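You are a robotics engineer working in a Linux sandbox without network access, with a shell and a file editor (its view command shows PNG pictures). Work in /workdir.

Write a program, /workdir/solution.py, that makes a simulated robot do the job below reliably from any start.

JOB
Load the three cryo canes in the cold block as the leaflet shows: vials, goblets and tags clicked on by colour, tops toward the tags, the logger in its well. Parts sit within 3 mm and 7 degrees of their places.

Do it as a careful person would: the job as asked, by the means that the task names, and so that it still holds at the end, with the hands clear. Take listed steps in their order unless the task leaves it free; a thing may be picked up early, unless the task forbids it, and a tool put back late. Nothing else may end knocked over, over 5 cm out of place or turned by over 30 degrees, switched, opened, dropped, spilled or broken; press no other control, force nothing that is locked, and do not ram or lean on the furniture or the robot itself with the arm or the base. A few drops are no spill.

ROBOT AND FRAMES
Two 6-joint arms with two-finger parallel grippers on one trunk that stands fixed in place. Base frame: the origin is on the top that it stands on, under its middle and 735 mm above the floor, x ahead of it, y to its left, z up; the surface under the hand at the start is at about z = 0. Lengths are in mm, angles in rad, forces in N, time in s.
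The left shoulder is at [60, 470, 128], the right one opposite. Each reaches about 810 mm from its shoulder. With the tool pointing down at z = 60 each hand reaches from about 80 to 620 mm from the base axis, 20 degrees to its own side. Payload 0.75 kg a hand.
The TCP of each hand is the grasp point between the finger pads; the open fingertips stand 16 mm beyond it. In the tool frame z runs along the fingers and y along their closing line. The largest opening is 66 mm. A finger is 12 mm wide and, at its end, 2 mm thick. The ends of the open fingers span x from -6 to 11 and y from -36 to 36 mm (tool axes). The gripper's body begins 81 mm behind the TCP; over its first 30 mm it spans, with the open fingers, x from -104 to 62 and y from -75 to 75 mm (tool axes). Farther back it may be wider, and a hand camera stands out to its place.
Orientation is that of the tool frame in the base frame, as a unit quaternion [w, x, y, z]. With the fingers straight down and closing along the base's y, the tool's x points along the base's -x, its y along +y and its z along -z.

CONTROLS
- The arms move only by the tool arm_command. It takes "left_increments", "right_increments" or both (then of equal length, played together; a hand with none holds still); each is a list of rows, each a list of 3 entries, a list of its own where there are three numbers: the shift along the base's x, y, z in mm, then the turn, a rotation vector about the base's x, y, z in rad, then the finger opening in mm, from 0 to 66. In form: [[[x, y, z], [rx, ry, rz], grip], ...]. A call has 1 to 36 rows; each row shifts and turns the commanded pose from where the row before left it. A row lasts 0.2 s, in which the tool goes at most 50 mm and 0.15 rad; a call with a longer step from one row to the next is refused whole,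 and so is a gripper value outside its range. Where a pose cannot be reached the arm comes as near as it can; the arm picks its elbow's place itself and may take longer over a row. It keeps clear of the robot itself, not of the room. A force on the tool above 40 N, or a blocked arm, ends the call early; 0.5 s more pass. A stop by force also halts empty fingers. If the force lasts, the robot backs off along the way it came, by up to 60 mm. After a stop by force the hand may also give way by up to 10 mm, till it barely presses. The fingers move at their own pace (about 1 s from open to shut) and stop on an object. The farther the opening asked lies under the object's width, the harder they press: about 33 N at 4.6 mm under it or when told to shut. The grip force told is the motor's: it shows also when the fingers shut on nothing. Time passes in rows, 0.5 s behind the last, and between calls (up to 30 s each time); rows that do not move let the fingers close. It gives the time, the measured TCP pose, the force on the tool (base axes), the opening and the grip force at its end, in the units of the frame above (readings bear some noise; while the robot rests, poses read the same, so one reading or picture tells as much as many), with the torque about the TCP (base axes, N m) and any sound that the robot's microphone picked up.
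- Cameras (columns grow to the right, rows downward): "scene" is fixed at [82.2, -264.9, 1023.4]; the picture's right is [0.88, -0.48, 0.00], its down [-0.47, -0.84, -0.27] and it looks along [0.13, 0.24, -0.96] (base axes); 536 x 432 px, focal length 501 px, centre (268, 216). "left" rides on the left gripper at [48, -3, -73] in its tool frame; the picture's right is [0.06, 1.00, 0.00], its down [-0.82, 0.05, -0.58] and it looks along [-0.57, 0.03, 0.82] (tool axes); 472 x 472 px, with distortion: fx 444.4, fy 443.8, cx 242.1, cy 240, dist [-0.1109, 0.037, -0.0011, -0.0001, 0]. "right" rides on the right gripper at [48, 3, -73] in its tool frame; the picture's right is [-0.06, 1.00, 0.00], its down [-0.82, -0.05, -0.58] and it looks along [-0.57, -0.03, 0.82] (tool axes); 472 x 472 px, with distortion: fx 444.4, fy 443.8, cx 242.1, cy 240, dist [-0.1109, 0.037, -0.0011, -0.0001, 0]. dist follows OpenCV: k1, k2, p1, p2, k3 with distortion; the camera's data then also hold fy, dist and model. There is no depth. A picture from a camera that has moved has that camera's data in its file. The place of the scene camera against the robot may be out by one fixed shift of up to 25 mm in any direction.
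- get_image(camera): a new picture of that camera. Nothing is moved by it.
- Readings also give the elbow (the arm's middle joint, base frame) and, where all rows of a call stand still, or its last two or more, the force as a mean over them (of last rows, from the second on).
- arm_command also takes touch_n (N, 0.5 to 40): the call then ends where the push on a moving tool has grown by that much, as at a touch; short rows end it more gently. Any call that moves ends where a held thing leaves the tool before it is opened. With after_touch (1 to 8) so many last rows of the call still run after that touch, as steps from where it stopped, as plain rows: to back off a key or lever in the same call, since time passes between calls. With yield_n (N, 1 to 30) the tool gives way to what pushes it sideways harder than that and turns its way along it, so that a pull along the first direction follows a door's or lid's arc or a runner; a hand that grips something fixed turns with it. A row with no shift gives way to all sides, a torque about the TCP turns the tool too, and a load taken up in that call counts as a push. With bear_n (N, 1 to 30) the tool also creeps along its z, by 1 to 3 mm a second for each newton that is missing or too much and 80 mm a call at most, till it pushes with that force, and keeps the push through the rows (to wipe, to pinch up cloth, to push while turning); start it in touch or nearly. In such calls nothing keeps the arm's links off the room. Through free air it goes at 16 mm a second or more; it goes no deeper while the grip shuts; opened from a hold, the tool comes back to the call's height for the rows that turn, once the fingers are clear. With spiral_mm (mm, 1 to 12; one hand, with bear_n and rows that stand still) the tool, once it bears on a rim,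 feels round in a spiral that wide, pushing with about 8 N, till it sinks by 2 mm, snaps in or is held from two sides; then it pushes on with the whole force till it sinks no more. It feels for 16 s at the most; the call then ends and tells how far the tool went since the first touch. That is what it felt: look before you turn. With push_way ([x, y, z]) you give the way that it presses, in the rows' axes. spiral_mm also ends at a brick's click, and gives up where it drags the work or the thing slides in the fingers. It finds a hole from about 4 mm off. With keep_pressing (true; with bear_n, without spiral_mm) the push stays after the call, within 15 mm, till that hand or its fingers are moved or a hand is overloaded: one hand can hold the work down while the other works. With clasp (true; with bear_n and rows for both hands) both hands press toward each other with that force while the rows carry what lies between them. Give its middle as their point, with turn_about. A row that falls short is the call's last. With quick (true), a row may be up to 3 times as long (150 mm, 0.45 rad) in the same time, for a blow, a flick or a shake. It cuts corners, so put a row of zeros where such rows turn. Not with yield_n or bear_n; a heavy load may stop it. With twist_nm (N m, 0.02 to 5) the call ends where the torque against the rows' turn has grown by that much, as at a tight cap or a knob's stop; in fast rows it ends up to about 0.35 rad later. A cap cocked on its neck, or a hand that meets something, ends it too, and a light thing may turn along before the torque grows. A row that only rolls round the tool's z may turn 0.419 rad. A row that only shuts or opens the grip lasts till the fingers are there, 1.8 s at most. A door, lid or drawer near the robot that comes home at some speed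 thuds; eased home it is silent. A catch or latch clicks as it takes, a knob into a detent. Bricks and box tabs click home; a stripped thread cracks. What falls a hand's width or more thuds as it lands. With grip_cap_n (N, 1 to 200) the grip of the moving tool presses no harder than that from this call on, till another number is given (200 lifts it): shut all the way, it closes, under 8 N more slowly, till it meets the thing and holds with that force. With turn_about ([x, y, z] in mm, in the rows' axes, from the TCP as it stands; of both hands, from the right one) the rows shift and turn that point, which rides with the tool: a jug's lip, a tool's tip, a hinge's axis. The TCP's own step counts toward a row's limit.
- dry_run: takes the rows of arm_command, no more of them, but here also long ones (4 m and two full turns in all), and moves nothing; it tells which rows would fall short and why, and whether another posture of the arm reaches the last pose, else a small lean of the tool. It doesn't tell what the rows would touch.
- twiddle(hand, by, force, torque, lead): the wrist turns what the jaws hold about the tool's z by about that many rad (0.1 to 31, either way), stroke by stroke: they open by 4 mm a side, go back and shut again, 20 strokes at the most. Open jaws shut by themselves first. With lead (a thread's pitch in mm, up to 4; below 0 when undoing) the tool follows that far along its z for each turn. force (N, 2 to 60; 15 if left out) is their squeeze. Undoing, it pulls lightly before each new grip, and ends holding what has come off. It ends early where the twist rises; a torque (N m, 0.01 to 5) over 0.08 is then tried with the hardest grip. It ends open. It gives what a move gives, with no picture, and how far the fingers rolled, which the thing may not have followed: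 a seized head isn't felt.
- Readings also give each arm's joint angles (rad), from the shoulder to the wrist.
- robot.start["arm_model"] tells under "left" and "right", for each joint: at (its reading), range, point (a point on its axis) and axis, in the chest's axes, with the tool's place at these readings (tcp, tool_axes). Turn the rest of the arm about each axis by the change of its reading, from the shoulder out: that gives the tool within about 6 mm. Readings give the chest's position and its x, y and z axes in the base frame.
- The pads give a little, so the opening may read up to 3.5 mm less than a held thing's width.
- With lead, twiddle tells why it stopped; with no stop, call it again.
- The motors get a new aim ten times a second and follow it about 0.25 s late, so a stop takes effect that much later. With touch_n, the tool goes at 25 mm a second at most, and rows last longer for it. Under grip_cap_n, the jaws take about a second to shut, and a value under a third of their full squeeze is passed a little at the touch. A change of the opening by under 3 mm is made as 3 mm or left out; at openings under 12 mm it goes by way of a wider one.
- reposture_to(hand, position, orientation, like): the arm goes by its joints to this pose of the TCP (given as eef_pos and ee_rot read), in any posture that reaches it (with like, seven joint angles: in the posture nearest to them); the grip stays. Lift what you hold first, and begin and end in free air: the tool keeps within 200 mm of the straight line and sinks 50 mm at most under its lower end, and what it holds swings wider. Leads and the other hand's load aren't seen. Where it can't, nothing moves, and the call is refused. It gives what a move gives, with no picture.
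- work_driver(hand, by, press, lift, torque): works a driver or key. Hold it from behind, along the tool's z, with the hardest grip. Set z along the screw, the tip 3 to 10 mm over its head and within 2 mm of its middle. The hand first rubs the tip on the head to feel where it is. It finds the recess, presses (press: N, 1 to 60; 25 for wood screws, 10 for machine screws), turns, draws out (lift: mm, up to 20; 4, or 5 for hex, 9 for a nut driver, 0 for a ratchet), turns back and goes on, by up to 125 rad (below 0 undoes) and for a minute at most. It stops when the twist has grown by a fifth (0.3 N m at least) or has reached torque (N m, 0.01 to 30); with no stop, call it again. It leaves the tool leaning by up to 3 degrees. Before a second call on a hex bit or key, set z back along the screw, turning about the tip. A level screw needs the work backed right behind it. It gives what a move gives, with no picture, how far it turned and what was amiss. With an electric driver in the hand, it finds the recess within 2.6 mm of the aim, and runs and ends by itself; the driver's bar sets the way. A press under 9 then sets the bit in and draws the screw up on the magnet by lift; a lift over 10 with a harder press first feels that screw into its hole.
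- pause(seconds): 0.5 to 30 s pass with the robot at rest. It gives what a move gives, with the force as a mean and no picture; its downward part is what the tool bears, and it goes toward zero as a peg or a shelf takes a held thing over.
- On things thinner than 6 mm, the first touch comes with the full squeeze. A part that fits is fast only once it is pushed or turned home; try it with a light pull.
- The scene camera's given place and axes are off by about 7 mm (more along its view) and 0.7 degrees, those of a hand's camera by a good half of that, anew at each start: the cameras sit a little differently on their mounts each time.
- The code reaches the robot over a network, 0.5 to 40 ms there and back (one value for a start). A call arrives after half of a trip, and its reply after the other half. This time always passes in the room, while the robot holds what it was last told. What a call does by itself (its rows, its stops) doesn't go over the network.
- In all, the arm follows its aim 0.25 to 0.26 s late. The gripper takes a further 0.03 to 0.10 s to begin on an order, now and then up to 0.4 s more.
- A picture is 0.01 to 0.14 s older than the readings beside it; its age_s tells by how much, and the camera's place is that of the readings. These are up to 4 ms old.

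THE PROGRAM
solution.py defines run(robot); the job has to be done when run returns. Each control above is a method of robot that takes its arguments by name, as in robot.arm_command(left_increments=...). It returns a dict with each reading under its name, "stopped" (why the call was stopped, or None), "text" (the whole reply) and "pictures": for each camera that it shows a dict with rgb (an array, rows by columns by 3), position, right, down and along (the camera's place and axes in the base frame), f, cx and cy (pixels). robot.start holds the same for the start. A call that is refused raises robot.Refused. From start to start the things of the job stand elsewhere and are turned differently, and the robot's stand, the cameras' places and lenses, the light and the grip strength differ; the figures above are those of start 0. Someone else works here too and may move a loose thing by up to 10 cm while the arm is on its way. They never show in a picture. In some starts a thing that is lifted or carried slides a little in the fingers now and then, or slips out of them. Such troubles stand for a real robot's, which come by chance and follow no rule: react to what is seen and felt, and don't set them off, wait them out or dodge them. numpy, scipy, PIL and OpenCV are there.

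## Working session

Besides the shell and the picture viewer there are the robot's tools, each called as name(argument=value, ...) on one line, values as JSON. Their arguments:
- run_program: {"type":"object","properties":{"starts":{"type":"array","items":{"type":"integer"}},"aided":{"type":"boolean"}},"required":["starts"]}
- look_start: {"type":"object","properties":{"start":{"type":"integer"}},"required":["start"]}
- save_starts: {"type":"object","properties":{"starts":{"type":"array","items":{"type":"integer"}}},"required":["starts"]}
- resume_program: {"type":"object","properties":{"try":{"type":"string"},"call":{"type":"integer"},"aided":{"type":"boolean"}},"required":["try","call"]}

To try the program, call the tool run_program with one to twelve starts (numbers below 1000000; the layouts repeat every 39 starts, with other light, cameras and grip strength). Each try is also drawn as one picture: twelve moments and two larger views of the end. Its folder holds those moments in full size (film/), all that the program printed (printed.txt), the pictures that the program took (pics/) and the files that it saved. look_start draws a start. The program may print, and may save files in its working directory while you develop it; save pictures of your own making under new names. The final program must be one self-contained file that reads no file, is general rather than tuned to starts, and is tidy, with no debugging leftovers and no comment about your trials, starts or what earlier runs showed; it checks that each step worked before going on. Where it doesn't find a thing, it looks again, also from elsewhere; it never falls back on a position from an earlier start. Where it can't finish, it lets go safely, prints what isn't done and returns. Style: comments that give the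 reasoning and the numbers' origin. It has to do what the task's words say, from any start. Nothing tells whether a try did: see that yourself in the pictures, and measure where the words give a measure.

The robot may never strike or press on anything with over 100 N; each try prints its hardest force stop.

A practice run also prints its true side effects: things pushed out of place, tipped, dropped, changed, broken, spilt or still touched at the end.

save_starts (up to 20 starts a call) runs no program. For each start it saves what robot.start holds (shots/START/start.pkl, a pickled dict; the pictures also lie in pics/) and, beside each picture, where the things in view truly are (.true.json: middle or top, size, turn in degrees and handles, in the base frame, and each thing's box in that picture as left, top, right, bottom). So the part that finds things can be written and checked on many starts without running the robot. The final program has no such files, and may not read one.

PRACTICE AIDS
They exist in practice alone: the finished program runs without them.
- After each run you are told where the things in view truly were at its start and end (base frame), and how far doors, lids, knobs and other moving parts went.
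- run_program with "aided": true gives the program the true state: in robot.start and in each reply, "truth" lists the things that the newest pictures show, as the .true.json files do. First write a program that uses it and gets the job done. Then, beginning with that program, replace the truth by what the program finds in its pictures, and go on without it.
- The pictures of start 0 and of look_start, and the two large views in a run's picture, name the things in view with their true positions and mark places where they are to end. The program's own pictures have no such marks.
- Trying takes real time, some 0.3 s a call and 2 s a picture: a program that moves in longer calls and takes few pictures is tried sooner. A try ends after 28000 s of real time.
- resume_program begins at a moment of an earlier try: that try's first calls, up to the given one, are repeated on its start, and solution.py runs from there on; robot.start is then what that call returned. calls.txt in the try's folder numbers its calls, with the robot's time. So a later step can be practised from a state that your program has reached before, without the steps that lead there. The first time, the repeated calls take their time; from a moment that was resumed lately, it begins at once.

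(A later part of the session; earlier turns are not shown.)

```bash
cd /workdir && cat src/10_head.py src/20_arm.py
```

```text
"""Load three cryo canes in the cold block as the leaflet shows.

All poses are 4 x 4 matrices in the kit's frame: z up from the table, the lanes along y with their
colour marks toward +y, x away from the robot. Lengths are in mm, angles in rad, forces in N.

The arms' readings are degrees off the truth, so every hand picture is matched against a model of
the kit, and each match corrects a model of that arm's errors. The sizes of the kit and its parts
were measured by matching this model to hand pictures taken from many sides.
"""
import itertools

import cv2
import numpy as np
from scipy.linalg import block_diag
from scipy.ndimage import gaussian_filter1d, maximum_filter1d
from scipy.spatial.transform import Rotation


# ---------------------------------------------------------------- geometry

def rot_x(a):
    c, s = np.cos(a), np.sin(a)
    return np.array([[1.0, 0, 0], [0, c, -s], [0, s, c]])


def rot_y(a):
    c, s = np.cos(a), np.sin(a)
    return np.array([[c, 0, s], [0, 1.0, 0], [-s, 0, c]])


def rot_z(a):
    c, s = np.cos(a), np.sin(a)
    return np.array([[c, -s, 0], [s, c, 0], [0, 0, 1.0]])


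def pose(place=(0, 0, 0), turn=None):
    T = np.eye(4)
    T[:3, 3] = place
    if turn is not None:
        T[:3, :3] = turn
    return T


def inverse(T):
    return pose(-T[:3, :3].T @ T[:3, 3], T[:3, :3].T)


def apply(T, points):
    return np.asarray(points, float) @ T[:3, :3].T + T[:3, 3]


def nudge(T, step):
    """T shifted by step[:3] and turned about its own origin by the rotation vector step[3:]."""
    return pose(T[:3, 3] + step[:3], cv2.Rodrigues(np.array(step[3:], float))[0] @ T[:3, :3])


def gap(A, B):
    """The step that nudges B to A."""
    return np.r_[A[:3, 3] - B[:3, 3], Rotation.from_matrix(A[:3, :3] @ B[:3, :3].T).as_rotvec()]


def raised(T, height):
    return pose((0, 0, height)) @ T


def unit(v):
    return v / (np.linalg.norm(v, axis=-1, keepdims=True) + 1e-12)


def spread(mm, degrees):
    """Covariance of a pose step from standard deviations (one for all axes, or one each)."""
    return np.diag(np.r_[np.ones(3) * mm, np.ones(3) * np.radians(degrees)] ** 2)


def hand_turn(yaw, lean=0.0):
    """Fingers down, the camera looking along the heading yaw, the tips leaning that way by lean."""
    return rot_z(yaw) @ rot_y(np.pi - lean)


class Trouble(Exception):
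    """A step did not work out; the caller looks again and retries."""


# ---------------------------------------------------------------- the arms

SIDES = {'left': -1.0, 'right': 1.0}
# Link lengths and joint ranges as robot.start["arm_model"] gives them.
UPPER_ARM = np.array([59.55, 0.0, 300.0])
FOREARM, HAND = 300.0, 199.7
LOWEST = np.array([-3.054, -1.815, 0.035, -3.054, -1.83, -3.054])
HIGHEST = np.array([3.054, 1.222, 3.107, 3.054, 2.199, 3.054])
# Planned postures stay clear of the stops, of the stretched elbow and of the straight wrist.
PLAN_LOWEST = np.array([-1.6, -1.3, 0.55, -2.6, 0.2, -2.97])
PLAN_HIGHEST = np.array([1.9, 1.15, 2.85, 2.6, 2.12, 2.97])
# "The hand's pose" is always that of the point midway between the fingertips, with the tool's axes.
TIP = pose((3.6, 0, 16.2))
# Joint stiffness in N m per rad, from the force that a commanded overshoot makes on the block.
STIFFNESS = np.array([90.0, 400.0, 360.0, 22.0, 60.0, 22.0])
# Beyond this distance from its shoulder's axis, no pose of the hand meets the robot.
SHOULDER_ROOM = 250.0
# A joint breaks loose and stops again within about this much of where it is sent.
JUDDER = np.array([2.4, 2.6, 3.0, 2.7, 3.6, 3.5]) * 1e-3


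def shoulder(side):
    return np.array([60.0, -470.0 * side, 128.0])


def chain(side, q):
    """The TCP's pose, the joints' axes and a point on each, in the base frame."""
    turn = rot_z(side * q[0])
    upper = turn @ rot_y(q[1])
    fore = upper @ rot_y(q[2])
    roll = fore @ rot_z(side * q[3])
    tool = roll @ rot_y(q[4]) @ rot_z(side * q[5])
    root = shoulder(side)
    elbow = root + upper @ UPPER_ARM
    wrist = elbow + FOREARM * fore[:, 2]
    axes = np.array([side * turn[:, 2], turn[:, 1], turn[:, 1],
                     side * fore[:, 2], roll[:, 1], side * tool[:, 2]])
    points = np.array([root, root, elbow, wrist, wrist, wrist])
    return pose(wrist + HAND * tool[:, 2], tool), axes, points


def joints_for(side, tcp):
    """The elbow-up posture for a pose of the TCP, or None if it is out of reach."""
    wrist = tcp[:3, 3] - HAND * tcp[:3, 2] - shoulder(side)
    upper, crank = np.linalg.norm(UPPER_ARM), np.arctan2(UPPER_ARM[0], UPPER_ARM[2])
    cosine = (wrist @ wrist - upper ** 2 - FOREARM ** 2) / (2 * upper * FOREARM)
    if abs(cosine) > 1:
        return None
    bend, heading = np.arccos(cosine), np.arctan2(wrist[1], wrist[0])
    lift = (np.arctan2(np.hypot(wrist[0], wrist[1]), wrist[2]) - crank
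            - np.arctan2(FOREARM * np.sin(bend), upper + FOREARM * cosine))
    rest = (rot_z(heading) @ rot_y(lift + bend + crank)).T @ tcp[:3, :3]
    return np.array([side * heading, lift, bend + crank, side * np.arctan2(rest[1, 2], rest[0, 2]),
                     np.arccos(np.clip(rest[2, 2], -1, 1)), side * np.arctan2(rest[2, 1], -rest[2, 0])])


def jacobian(side, q, at=TIP):
    tcp, axes, points = chain(side, q)
    return np.r_[np.cross(axes, (tcp @ at)[:3, 3] - points).T, axes.T]


def weight_torques(side, q):
    """Rough torques of the arm's own weight (N m); only their trend with the posture matters."""
    tcp, axes, points = chain(side, q)
    masses = np.array([points[2], points[3], points[3] + 110 * tcp[:3, 2]])
    newtons = np.array([[8, 7, 9]] * 2 + [[0, 7, 9]] + [[0, 0, 9]] * 3)
    levers = np.einsum('jm,jmc->jc', newtons, masses[None] - points[:, None]) / 1000
    return levers[:, 0] * axes[:, 1] - levers[:, 1] * axes[:, 0]


class Calibration:
    """Kalman filter for where each hand truly is in the kit's frame, given its joint readings.

    The state is the robot's pose and, for each arm, six groups of six: the error of its foot, the
    joints' offsets, gain errors and flex under weight, the error of the hand's seat, and a local
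    rest that fades as the arm moves on.
    """
    USUAL = np.array([0.7, 0.2, 1.8, 0.0, 1.2, 0.0])
    LOCAL = spread(0.9, 0.25)
    FADE = 0.6  # joint travel over which the local rest is forgotten

    def __init__(self, base, doubt):
        self.base = base
        per_arm = block_diag(spread(1.5, 0.2), np.diag(np.array([10, 20, 25, 45, 45, 45]) ** 2 / 1e6),
                             np.eye(6) * 0.006 ** 2, np.diag(np.array([0, 1, 1.5, 3, 3, 0]) ** 2 / 1e6),
                             spread(1.5, 0.5), self.LOCAL)
        self.cov = block_diag(doubt, per_arm, per_arm)
        self.state = np.zeros(len(self.cov))
        self.last_seen = {}

    @staticmethod
    def rows(side):
        return np.r_[0:6, np.arange(36) + (6 if side < 0 else 42)]

    def hand(self, side, q, state=None):
        state = self.state[self.rows(side)] if state is None else state
        robot, foot, offset, gain, flex, seat, local = state.reshape(7, 6)
        true_q = q + offset + gain * (q - self.USUAL) + flex * weight_torques(side, q)
        root = pose(shoulder(side))
        hand = nudge(root, foot) @ inverse(root) @ chain(side, true_q)[0] @ nudge(TIP, seat)
        return nudge(nudge(self.base, robot) @ hand, local)

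    def expect(self, side, q, mount):
        """The camera's expected pose, its covariance, and its slope in the state."""
        local = self.rows(side)[-6:]
        keep = np.exp(-(np.linalg.norm((q - self.last_seen.get(side, q)) * [1, 1, 1, .4, .4, .3])
                        / self.FADE) ** 1.5)
        self.last_seen[side] = q.copy()
        self.state[local] *= keep
        self.cov[local] *= keep
        self.cov[:, local] *= keep
        self.cov[np.ix_(local, local)] += (1 - keep ** 2) * self.LOCAL + spread(0.25, 0.06)
        rows = self.rows(side)
        camera = self.hand(side, q) @ mount
        slope = np.zeros((6, len(self.state)))
        for row, step in zip(rows, np.eye(len(rows)) * 1e-5):
            slope[:, row] = gap(self.hand(side, q, self.state[rows] + step) @ mount, camera) * 1e5
        return camera, slope @ self.cov @ slope.T, slope

    def correct(self, side, q, mount, slope, camera, cov):
        """Take over a camera pose and covariance that were fitted with expect()'s as the prior."""
        prior = slope @ self.cov @ slope.T
        gain = self.cov @ slope.T @ np.linalg.inv(prior)
        for _ in range(3):
            self.state += gain @ gap(camera, self.hand(side, q) @ mount)
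        self.cov -= gain @ (prior - cov) @ gain.T
        self.cov = (self.cov + self.cov.T) / 2


class Arm:
    """One arm. The robot takes only steps of its commanded pose, so that pose is tracked here.

    A soft joint with friction rests behind its command: by its sag, plus or minus a dead band,
    depending on the way it last moved. Both grow with its load and are learned from each free move.
    """

    def __init__(self, robot, name):
        self.robot, self.name, self.side = robot, name, SIDES[name]
        self.calibration = None
        self.mount = None
        self.grip = 66.0
        self.load = None  # the part in the fingers
        self.hold = None  # its pose in the hand's frame
        self.width = None  # its width between the fingers
        self.clicked = False
        self.read(robot.start)
        self.first_tcp, self.first_opening = chain(self.side, self.q)[0], self.opening
        self.command = self.q.copy()
        # Per joint, in mrad: constant, sag per N m, dead band, dead band per N m.
        self.lag_terms = np.array([[0, 0, 3, 0], [0, -2.2, 5.5, 1.1], [0, -1.7, 4.5, 0.8],
                                   [0, -8, 2.2, 0], [0, -8, 3.5, 0], [0, 0, 2.5, 0]], float)
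        self.lag_cov = np.tile(np.diag([1.5, 0.7, 0.8, 0.25]) ** 2, (6, 1, 1))

    def read(self, reply):
        self.reply = reply
        self.clicked |= any(sound in str(reply.get('heard')) for sound in ('snap', 'click'))
        q = np.delete(np.array(reply[self.name + '_joint angles'], float), 2)
        # The TCP's place is given more finely than the joint angles are, so let it refine them.
        J = jacobian(self.side, q, np.eye(4))[:3]
        miss = np.array(reply[self.name + '_eef_pos']) - chain(self.side, q)[0][:3, 3]
        self.q = q + J.T @ np.linalg.solve(J @ J.T + 2e4 * np.eye(3), miss)
        self.opening = float(reply[self.name + '_opening'])
        self.force = np.array(reply.get(self.name + '_mean force', reply[self.name + '_contact_force']))

    def hand(self, q=None):
        return self.calibration.hand(self.side, self.q if q is None else q)

    def root(self):
        return apply(self.calibration.base, shoulder(self.side))

    def holds(self):
        """Whether the fingers are shut on something as wide as the load; the pads give by about 1.3 mm."""
        return abs(self.opening + 1.3 - self.width) < 2.5

    def posture(self, hand):
        """The joint readings at which the hand truly has this pose, or None if there are none."""
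        base = nudge(self.calibration.base, self.calibration.state[:6])
        tcp = inverse(base) @ hand @ inverse(TIP)
        for _ in range(3):
            q = joints_for(self.side, tcp)
            if q is None:
                return None
            tcp = tcp @ TIP @ inverse(self.hand(q)) @ hand @ inverse(TIP)
        q = joints_for(self.side, tcp)
        if q is None or np.any(q < LOWEST + 0.03) or np.any(q > HIGHEST - 0.03):
            return None
        return q

    def allows(self, postures):
        """Whether the robot, which keeps clear of its own shoulder, would go through these postures."""
        tcps = [chain(self.side, q)[0] for q in [self.command, *postures[::-1][::len(postures) // 36 + 1][::-1]]]
        if min(np.linalg.norm((tcp[:3, 3] - shoulder(self.side))[:2]) for tcp in tcps[1:]) > SHOULDER_ROOM:
            return True
        rows = [[step[:3].tolist(), step[3:].tolist(), self.grip] for step in map(gap, tcps[1:], tcps)]
        return f'{self.name} hand would fall short' not in self.robot.dry_run(**{self.name + '_increments': rows})

    def allows_pose(self, hand, opening):
        """Whether the hand can come down to this pose with that opening, with 6 mm to spare for its lag."""
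        away = (hand[:3, 3] - self.root()) * [1, 1, 0]
        if np.linalg.norm(away) > SHOULDER_ROOM:
            return True
        # The robot answers for the fingers as they are now; wider ones are like a hand that is nearer.
        nearer = pose(-unit(away) * (6 + (opening - self.opening) / 2 * abs(unit(away) @ hand[:3, 1])))
        down = [self.posture(raised(nearer @ hand, up)) for up in (max(0, 190 - hand[2, 3]), 50, 25, 0)]
        if any(q is None for q in down):
            return False
        return self.allows([*np.linspace(self.command, down[0], 9)[1:], *down[1:]])

    def lag_basis(self, q, way):
        load = weight_torques(self.side, q)
        return np.c_[np.ones(6), load, way, way * np.abs(load)]

    def lag(self, q, way):
        return (self.lag_basis(q, way) * self.lag_terms).sum(1) / 1000

    def learn_lag(self, moved):
        basis = self.lag_basis(self.q, np.sign(moved))
        surprise = 1000 * (self.command - self.q - self.lag(self.q, np.sign(moved)))
        for j in np.flatnonzero((np.abs(moved) > 0.012) & (np.abs(surprise) < 20)):
            cov = self.lag_cov[j] + np.diag([0.15, 0.02, 0.05, 0.01]) ** 2
            gain = cov @ basis[j] / (basis[j] @ cov @ basis[j] + (1000 * JUDDER[j]) ** 2)
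            self.lag_terms[j] += gain * surprise[j]
            self.lag_cov[j] = cov - np.outer(gain, basis[j] @ cov)

    def anchor(self, q):
        """Make the commanded pose known: this control sets it outright."""
        tcp = chain(self.side, q)[0]
        turn = np.roll(Rotation.from_matrix(tcp[:3, :3]).as_quat(), 1)
        self.read(self.robot.reposture_to(hand=self.name, position=tcp[:3, 3].tolist(),
                                          orientation=turn.tolist(), like=np.insert(q, 2, 0).tolist()))
        self.command = q.copy()

    def send(self, commands, rest=0):
        """Step the command through these postures, one row each unless a row would be too long."""
        rows, last = [], self.command
        for command in commands:
            command = np.clip(command, LOWEST + 0.005, HIGHEST - 0.005)
            for count in itertools.count(1):
                tcps = [chain(self.side, last + (command - last) * k / count)[0] for k in range(count + 1)]
                steps = np.array([gap(b, a) for a, b in zip(tcps, tcps[1:])])
                if (np.linalg.norm(steps.reshape(-1, 2, 3), axis=2) < [45, 0.145]).all():
                    break
            rows += [[step[:3].tolist(), step[3:].tolist(), self.grip] for step in steps]
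            last = command
        rows += [[[0, 0, 0], [0, 0, 0], self.grip]] * rest
        for first in range(0, len(rows), 36):
            self.read(self.robot.arm_command(**{self.name + '_increments': rows[first:first + 36]}))
            stopped = self.reply['stopped']
            if stopped or f'{self.name} hand out of reach' in self.reply['text']:
                # The robot has then changed the commanded pose by itself.
                self.command = self.unloaded()
                self.anchor(self.command)
                raise Trouble(f'the {self.name} arm {stopped or "fell short"}')
        self.command = last

    def follow(self, postures, rest=0):
        """Move through these joint readings, with each joint commanded ahead by its lag."""
        q, command, commands, moved = self.q, self.command, [], np.zeros(6)
        for goal in postures:
            moving = np.abs(goal - q) > 1e-3
            way = np.sign(goal - q)
            if not commands:
                # Take up most of the dead bands first, so that all joints start together.
                ready = q + self.lag(q, 0.6 * way)
                commands.append(np.where(moving & (way * (ready - command) > 0), ready, command))
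            command = np.where(moving, goal + self.lag(goal, way), command)
            moved = np.where(moving, goal - q + moved * (np.sign(moved) == way), moved)
            q = np.where(moving, goal, q)
            commands.append(command)
        self.send(commands, rest)
        return moved

    def slide(self, goal, step=12.0, free=True, rest=0):
        """Move the hand to goal along a straight line, about step mm a row."""
        start = self.hand()
        way = gap(goal, start)
        count = int(max(np.linalg.norm(way[:3]) / step, np.linalg.norm(way[3:]) / 0.1)) + 1
        postures = [self.posture(nudge(start, way * (k + 1) / count)) for k in range(count)]
        if any(q is None for q in postures):
            raise Trouble(f'out of the {self.name} arm\'s reach')
        moved = self.follow(postures, rest)
        if free:
            self.learn_lag(moved)

    def settle(self, goal, points, within, tries=10, height=0.2):
        """Trim the pose till these points of the hand's frame are within so many mm of their aims.

        Their height counts only by the given share. Every joint that moves adds its judder, so
        only those are moved that are worth it.
        """
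        weights = np.tile([1, 1, height], len(points)) / np.sqrt(len(points))
        for attempt in range(tries + 1):
            here = apply(self.hand(), points)
            error = np.r_[weights * (apply(goal, points) - here).ravel(), 12 * gap(goal, self.hand())[3:]]
            if np.linalg.norm(error) < within or attempt == tries:
                return np.linalg.norm(error)
            turn = self.calibration.base[:3, :3]
            J = np.r_[weights[:, None] * np.concatenate([turn @ jacobian(self.side, self.q, TIP @ pose(point))[:3]
                                                         for point in points]),
                      12 * turn @ jacobian(self.side, self.q)[3:]]
            best = np.inf
            for chosen in itertools.product((0, 1), repeat=6):
                if any(chosen):
                    part = J * chosen
                    trial = np.linalg.solve(part.T @ part + 1000 * np.eye(6), part.T @ error)
                    cost = np.sum((error - J @ trial) ** 2) + 0.5 * np.sum((part * JUDDER) ** 2) + 1000 * trial @ trial
                    if cost < best:
                        best, step = cost, trial
            if best > 0.9 * error @ error:
                return np.linalg.norm(error)
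            way = np.sign(step)
            # A joint that stuck short of its aim is pushed on by at least what it still lacks.
            push = np.maximum(way * (self.q + step + self.lag(self.q, way) - self.command), np.abs(step))
            self.send([self.command + way * push])

        self.grip = float(opening)
        self.send([], rest=1)

    def press(self, newtons):
        """Press straight down till the reading reaches that force, or something clicks."""
        for _ in range(9):
            # The robot stops at a reading of 40 N in all, and friction shows in it sideways too.
            lacking = min(newtons - self.force[2], 36.5 - np.linalg.norm(self.force))
            if self.clicked or lacking < 1.5:
                return
            beyond = jacobian(self.side, self.q)[2] * -min(lacking, 12) / 1000 / STIFFNESS
            # Joints that last moved the other way have their dead band to cross first.
            way = np.clip(beyond / 0.004, -1, 1)
            slack = np.maximum(np.sign(way) * (self.q + self.lag(self.q, way) - self.command), 0) * np.sign(way)
            self.send([self.command + slack + beyond / 2, self.command + slack + beyond], rest=3)

    def press_home(self, newtons):
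        """From a touch: press with that force or till a click, and ease off again to the touch."""
        touch = self.command
        try:
            self.press(newtons)
        except Trouble:
            return  # a stop by force has eased off already
        self.send([(self.command + touch) / 2, touch], rest=1)

    def unloaded(self):
        """The command that neither pushes nor lifts: as if the hand had just sunk to here."""
        way = np.linalg.lstsq(jacobian(self.side, self.q), [0, 0, -1.0, 0, 0, 0], rcond=None)[0]
        return self.q + self.lag(self.q, np.clip(way * 2e3, -1, 1))

    def relax(self):
        self.send([self.unloaded()], rest=1)
```

run_program(starts=[99,55,51,39,62,42], aided=false)

```text
start 99: the program ran to its end; ended at 1250 s after 5682 calls; force stops 1, the hardest at 40 N; side effects: none; picture: runs/017_start99/film.png
truly, at the start (base frame, mm): red cane middle [325.0, -175.0, 22.0], turned 180.0 degrees; blue cane middle [325.0, -215.0, 22.0], turned 180.0 degrees; green cane middle [325.0, -135.0, 22.0], turned 180.0 degrees; temperature logger middle [414.0, -65.0, 31.0], turned 177.0 degrees; red vial middle [224.0, 255.0, 14.0], turned -14.0 degrees; red vial middle [272.0, 455.0, 13.0], turned -82.0 degrees; red vial middle [314.0, 285.0, 14.0], turned -90.0 degrees; red vial middle [356.0, 365.0, 14.0], turned -90.0 degrees; red vial middle [467.0, 378.0, 14.0], turned 52.0 degrees; blue vial middle [189.0, 429.0, 14.0], turned 93.0 degrees; blue vial middle [272.0, 285.0, 14.0], turned -90.0 degrees; blue vial middle [358.0, 524.0, 6.0], turned 166.0 degrees; blue vial middle [356.0, 285.0, 14.0], turned 90.0 degrees; blue vial middle [417.0, 261.0, 14.0], turned -104.0 degrees; straw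 goblet middle [219.0, -370.0, 6.0], turned 170.0 degrees; straw goblet middle [409.0, -314.0, 14.0], turned 65.0 degrees
truly, at the end (base frame, mm): red cane middle [206.0, 69.0, 36.0], turned -90.0 degrees; blue cane middle [241.0, 69.0, 36.0], turned -90.0 degrees; green cane middle [277.0, 69.0, 36.0], turned -90.0 degrees; temperature logger middle [307.0, -56.0, 53.0], turned -163.0 degrees; red vial middle [206.0, -45.0, 38.0], turned -89.0 degrees; red vial middle [206.0, 8.0, 38.0], turned -90.0 degrees; red vial middle [206.0, 167.0, 38.0], turned -90.0 degrees; red vial middle [206.0, 114.0, 38.0], turned -90.0 degrees; red vial middle [206.0, 61.0, 38.0], turned -90.0 degrees; blue vial middle [241.0, 8.0, 38.0], turned -90.0 degrees; blue vial middle [242.0, 167.0, 38.0], turned -90.0 degrees; blue vial middle [241.0, -45.0, 38.0], turned -90.0 degrees; blue vial middle [242.0, 114.0, 38.0], turned -90.0 degrees; blue vial middle [241.0, 61.0, 38.0], turned -90.0 degrees; straw goblet middle [277.0, 1.0, 38.0], turned -90.0 degrees; straw goblet middle [277.0, 129.0, 38.0], turned -90.0 degrees
real 1679 cpu 180 calls 5682 ['5494 green goblet no. 1 tamped True']

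start 55: the program ran to its end; ended at 946 s after 1039 calls; force stops 0; side effects: none; picture: runs/017_start55/film.png
truly, at the start (base frame, mm): red cane middle [325.0, -175.0, 22.0], turned 180.0 degrees; blue cane middle [325.0, -215.0, 22.0], turned 180.0 degrees; green cane middle [325.0, -135.0, 22.0], turned 180.0 degrees; temperature logger middle [428.0, 25.0, 31.0], turned -145.0 degrees; red vial middle [224.0, 314.0, 14.0], turned 179.0 degrees; red vial middle [292.0, 505.0, 6.0], turned -19.0 degrees; red vial middle [314.0, 285.0, 14.0], turned -90.0 degrees; red vial middle [409.0, 440.0, 14.0], turned -41.0 degrees; red vial middle [464.0, 344.0, 14.0], turned -32.0 degrees; blue vial middle [196.0, 407.0, 14.0], turned -167.0 degrees; blue vial middle [272.0, 285.0, 14.0], turned -90.0 degrees; blue vial middle [340.0, 463.0, 6.0], turned 178.0 degrees; blue vial middle [356.0, 285.0, 14.0], turned 90.0 degrees; blue vial middle [438.0, 274.0, 14.0], turned 33.0 degrees; straw goblet middle [255.0, -243.0, 14.0], turned 2.0 degrees; straw goblet middle [413.0, -308.0, 14.0], turned -78.0 degrees
truly, at the end (base frame, mm): red cane middle [205.0, 69.0, 36.0], turned -90.0 degrees; blue cane middle [242.0, 69.0, 36.0], turned -90.0 degrees; green cane middle [277.0, 69.0, 36.0], turned -90.0 degrees; temperature logger middle [308.0, -56.0, 53.0], turned -165.0 degrees; red vial middle [205.0, -45.0, 38.0], turned -90.0 degrees; red vial middle [205.0, 61.0, 38.0], turned -90.0 degrees; red vial middle [205.0, 167.0, 38.0], turned -90.0 degrees; red vial middle [205.0, 114.0, 38.0], turned -90.0 degrees; red vial middle [205.0, 8.0, 38.0], turned -90.0 degrees; blue vial middle [242.0, 8.0, 38.0], turned -90.0 degrees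; blue vial middle [242.0, 167.0, 38.0], turned -90.0 degrees; blue vial middle [242.0, -45.0, 38.0], turned -90.0 degrees; blue vial middle [242.0, 114.0, 38.0], turned -91.0 degrees; blue vial middle [242.0, 61.0, 38.0], turned -90.0 degrees; straw goblet middle [277.0, 129.0, 38.0], turned -90.0 degrees; straw goblet middle [277.0, 1.0, 38.0], turned -90.0 degrees
real 1033 cpu 127 calls 1039 ['907 blue tag: it has slid in the fingers']

start 51: the program ran to its end; ended at 1391 s after 838 calls; force stops 1, the hardest at 47 N; side effects: none; picture: runs/017_start51/film.png
truly, at the start (base frame, mm): red cane middle [325.0, -425.0, 22.0], turned 180.0 degrees; blue cane middle [325.0, -465.0, 22.0], turned 180.0 degrees; green cane middle [325.0, -385.0, 22.0], turned 180.0 degrees; temperature logger middle [475.0, -312.0, 31.0], turned -101.0 degrees; red vial middle [194.0, 53.0, 14.0], turned -89.0 degrees; red vial middle [272.0, 115.0, 14.0], turned 90.0 degrees; red vial middle [314.0, 35.0, 14.0], turned -90.0 degrees; red vial middle [356.0, 115.0, 14.0], turned -90.0 degrees; red vial middle [404.0, 210.0, 12.0], turned 86.0 degrees; blue vial middle [231.0, 173.0, 14.0], turned 20.0 degrees; blue vial middle [272.0, 17.0, 14.0], turned -83.0 degrees; blue vial middle [319.0, 198.0, 14.0], turned -50.0 degrees; blue vial middle [356.0, 35.0, 14.0], turned 90.0 degrees; blue vial middle [447.0, 29.0, 14.0], turned 90.0 degrees; straw goblet middle [245.0, -616.0, 6.0], turned 37.0 degrees; straw goblet middle [424.0, -543.0, 14.0], turned -156.0 degrees
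truly, at the end (base frame, mm): red cane middle [205.0, -181.0, 36.0], turned -90.0 degrees; blue cane middle [240.0, -182.0, 36.0], turned -90.0 degrees; green cane middle [277.0, -181.0, 36.0], turned -90.0 degrees; temperature logger middle [307.0, -306.0, 53.0], turned -162.0 degrees; red vial middle [204.0, -83.0, 38.0], turned -90.0 degrees; red vial middle [205.0, -189.0, 38.0], turned -90.0 degrees; red vial middle [205.0, -136.0, 38.0], turned -90.0 degrees; red vial middle [205.0, -242.0, 38.0], turned -90.0 degrees; red vial middle [205.0, -295.0, 38.0], turned -90.0 degrees; blue vial middle [240.0, -246.0, 40.0], turned -90.0 degrees; blue vial middle [240.0, -190.0, 38.0], turned -90.0 degrees; blue vial middle [240.0, -296.0, 38.0], turned -90.0 degrees; blue vial middle [240.0, -84.0, 38.0], turned -90.0 degrees; blue vial middle [240.0, -137.0, 38.0], turned -90.0 degrees; straw goblet middle [277.0, -249.0, 38.0], turned -90.0 degrees; straw goblet middle [276.0, -121.0, 38.0], turned -90.0 degrees
real 1517 cpu 328 calls 838 ['484 blue vial no. 4: it is no longer where it was', '571 blue vial no. 4 tamped False', '582 blue vial no. 4 tamped False', '838 Not done: the blue vial no. 4 lies in its place, but was not h']

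start 39: the program ran to its end; ended at 945 s after 646 calls; force stops 0; side effects: none; picture: runs/017_start39/film.png
truly, at the start (base frame, mm): red cane middle [325.0, -325.0, 22.0], turned 180.0 degrees; blue cane middle [325.0, -365.0, 22.0], turned 180.0 degrees; green cane middle [325.0, -285.0, 22.0], turned 180.0 degrees; temperature logger middle [419.0, -230.0, 31.0], turned -72.0 degrees; red vial middle [180.0, 167.0, 14.0], turned -125.0 degrees; red vial middle [272.0, 215.0, 14.0], turned 90.0 degrees; red vial middle [314.0, 135.0, 14.0], turned -90.0 degrees; red vial middle [382.0, 223.0, 14.0], turned 108.0 degrees; red vial middle [425.0, 197.0, 14.0], turned 102.0 degrees; blue vial middle [175.0, 255.0, 14.0], turned -23.0 degrees; blue vial middle [273.0, 120.0, 14.0], turned 90.0 degrees; blue vial middle [314.0, 215.0, 14.0], turned -90.0 degrees; blue vial middle [379.0, 141.0, 14.0], turned 86.0 degrees; blue vial middle [456.0, 141.0, 14.0], turned -21.0 degrees; straw goblet middle [243.0, -424.0, 14.0], turned 35.0 degrees; straw goblet middle [397.0, -415.0, 14.0], turned 180.0 degrees
truly, at the end (base frame, mm): red cane middle [205.0, -79.0, 36.0], turned -90.0 degrees; blue cane middle [242.0, -80.0, 36.0], turned -90.0 degrees; green cane middle [278.0, -81.0, 36.0], turned -90.0 degrees; temperature logger middle [308.0, -205.0, 53.0], turned -72.0 degrees; red vial middle [205.0, 19.0, 38.0], turned -90.0 degrees; red vial middle [205.0, -87.0, 38.0], turned -90.0 degrees; red vial middle [205.0, -34.0, 38.0], turned -90.0 degrees; red vial middle [205.0, -193.0, 38.0], turned -90.0 degrees; red vial middle [205.0, -140.0, 38.0], turned -91.0 degrees; blue vial middle [242.0, -35.0, 38.0], turned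 -90.0 degrees; blue vial middle [242.0, -194.0, 38.0], turned -90.0 degrees; blue vial middle [242.0, 18.0, 38.0], turned -90.0 degrees; blue vial middle [242.0, -141.0, 38.0], turned -91.0 degrees; blue vial middle [242.0, -88.0, 38.0], turned -90.0 degrees; straw goblet middle [278.0, -149.0, 38.0], turned -90.0 degrees; straw goblet middle [278.0, -21.0, 38.0], turned -90.0 degrees
real 978 cpu 152 calls 646 []

start 62: the program ran to its end; ended at 853 s after 635 calls; force stops 0; side effects: none; picture: runs/017_start62/film.png
truly, at the start (base frame, mm): red cane middle [325.0, -275.0, 22.0], turned 180.0 degrees; blue cane middle [325.0, -315.0, 22.0], turned 180.0 degrees; green cane middle [325.0, -235.0, 22.0], turned 180.0 degrees; temperature logger middle [356.0, -177.0, 31.0], turned -142.0 degrees; red vial middle [218.0, 177.0, 14.0], turned -135.0 degrees; red vial middle [258.0, 326.0, 14.0], turned -60.0 degrees; red vial middle [314.0, 185.0, 14.0], turned -90.0 degrees; red vial middle [336.0, 327.0, 14.0], turned -47.0 degrees; red vial middle [487.0, 264.0, 13.0], turned -17.0 degrees; blue vial middle [230.0, 265.0, 14.0], turned -90.0 degrees; blue vial middle [272.0, 185.0, 14.0], turned -90.0 degrees; blue vial middle [314.0, 265.0, 14.0], turned -90.0 degrees; blue vial middle [373.0, 233.0, 14.0], turned 68.0 degrees; blue vial middle [467.0, 196.0, 14.0], turned -59.0 degrees; straw goblet middle [257.0, -365.0, 14.0], turned -180.0 degrees; straw goblet middle [471.0, -400.0, 14.0], turned -138.0 degrees
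truly, at the end (base frame, mm): red cane middle [205.0, -29.0, 36.0], turned -90.0 degrees; blue cane middle [241.0, -29.0, 36.0], turned -90.0 degrees; green cane middle [277.0, -31.0, 36.0], turned -90.0 degrees; temperature logger middle [307.0, -156.0, 53.0], turned -122.0 degrees; red vial middle [205.0, -143.0, 38.0], turned -90.0 degrees; red vial middle [205.0, 16.0, 38.0], turned -90.0 degrees; red vial middle [205.0, 69.0, 38.0], turned -90.0 degrees; red vial middle [205.0, -37.0, 38.0], turned -90.0 degrees; red vial middle [205.0, -90.0, 38.0], turned -90.0 degrees; blue vial middle [240.0, 16.0, 38.0], turned -90.0 degrees; blue vial middle [240.0, 69.0, 38.0], turned -90.0 degrees; blue vial middle [241.0, -37.0, 38.0], turned -90.0 degrees; blue vial middle [241.0, -90.0, 38.0], turned -90.0 degrees; blue vial middle [241.0, -143.0, 38.0], turned -89.0 degrees; straw goblet middle [277.0, 29.0, 38.0], turned -90.0 degrees; straw goblet middle [277.0, -99.0, 38.0], turned -90.0 degrees
real 864 cpu 97 calls 635 []

start 42: the program ran to its end; ended at 959 s after 773 calls; force stops 3, the hardest at 41 N; side effects: none; picture: runs/017_start42/film.png
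truly, at the start (base frame, mm): red cane middle [325.0, -225.0, 22.0], turned 180.0 degrees; blue cane middle [325.0, -265.0, 22.0], turned 180.0 degrees; green cane middle [325.0, -185.0, 22.0], turned 180.0 degrees; temperature logger middle [383.0, 1.0, 31.0], turned -148.0 degrees; red vial middle [162.0, 256.0, 12.0], turned 178.0 degrees; red vial middle [314.0, 235.0, 14.0], turned -90.0 degrees; red vial middle [388.0, 376.0, 14.0], turned -119.0 degrees; blue vial middle [194.0, 318.0, 14.0], turned 78.0 degrees; blue vial middle [272.0, 235.0, 14.0], turned -90.0 degrees; blue vial middle [356.0, 235.0, 14.0], turned 90.0 degrees; blue vial middle [398.0, 235.0, 14.0], turned -90.0 degrees; straw goblet middle [257.0, -315.0, 14.0], turned 180.0 degrees; straw goblet middle [397.0, -315.0, 14.0], turned 180.0 degrees; red tag middle [396.0, 101.0, 15.0], turned 35.0 degrees; blue tag middle [349.0, 163.0, 15.0], turned -69.0 degrees; green tag middle [457.0, 145.0, 15.0], turned -67.0 degrees
truly, at the end (base frame, mm): red cane middle [205.0, 19.0, 36.0], turned -90.0 degrees; blue cane middle [240.0, 19.0, 36.0], turned -90.0 degrees; green cane middle [277.0, 21.0, 36.0], turned -90.0 degrees; temperature logger middle [308.0, -105.0, 53.0], turned -129.0 degrees; red vial middle [205.0, -95.0, 38.0], turned -90.0 degrees; red vial middle [205.0, 11.0, 38.0], turned -90.0 degrees; red vial middle [204.0, 117.0, 38.0], turned -90.0 degrees; red vial middle [205.0, 64.0, 38.0], turned -90.0 degrees; red vial middle [205.0, -42.0, 38.0], turned -90.0 degrees; blue vial middle [241.0, -42.0, 38.0], turned -90.0 degrees; blue vial middle [240.0, 117.0, 38.0], turned -90.0 degrees; blue vial middle [241.0, -95.0, 38.0], turned -90.0 degrees; blue vial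 middle [240.0, 64.0, 38.0], turned -90.0 degrees; blue vial middle [240.0, 11.0, 38.0], turned -90.0 degrees; straw goblet middle [277.0, -47.0, 38.0], turned -91.0 degrees; straw goblet middle [277.0, 81.0, 38.0], turned -90.0 degrees
real 987 cpu 95 calls 773 ['528 green goblet no. 1 tamped False', '544 green goblet no. 1 tamped False', '692 logger: it is no longer where it was', '754 green goblet no. 1 tamped False', '763 green goblet no. 1 tamped True']
```

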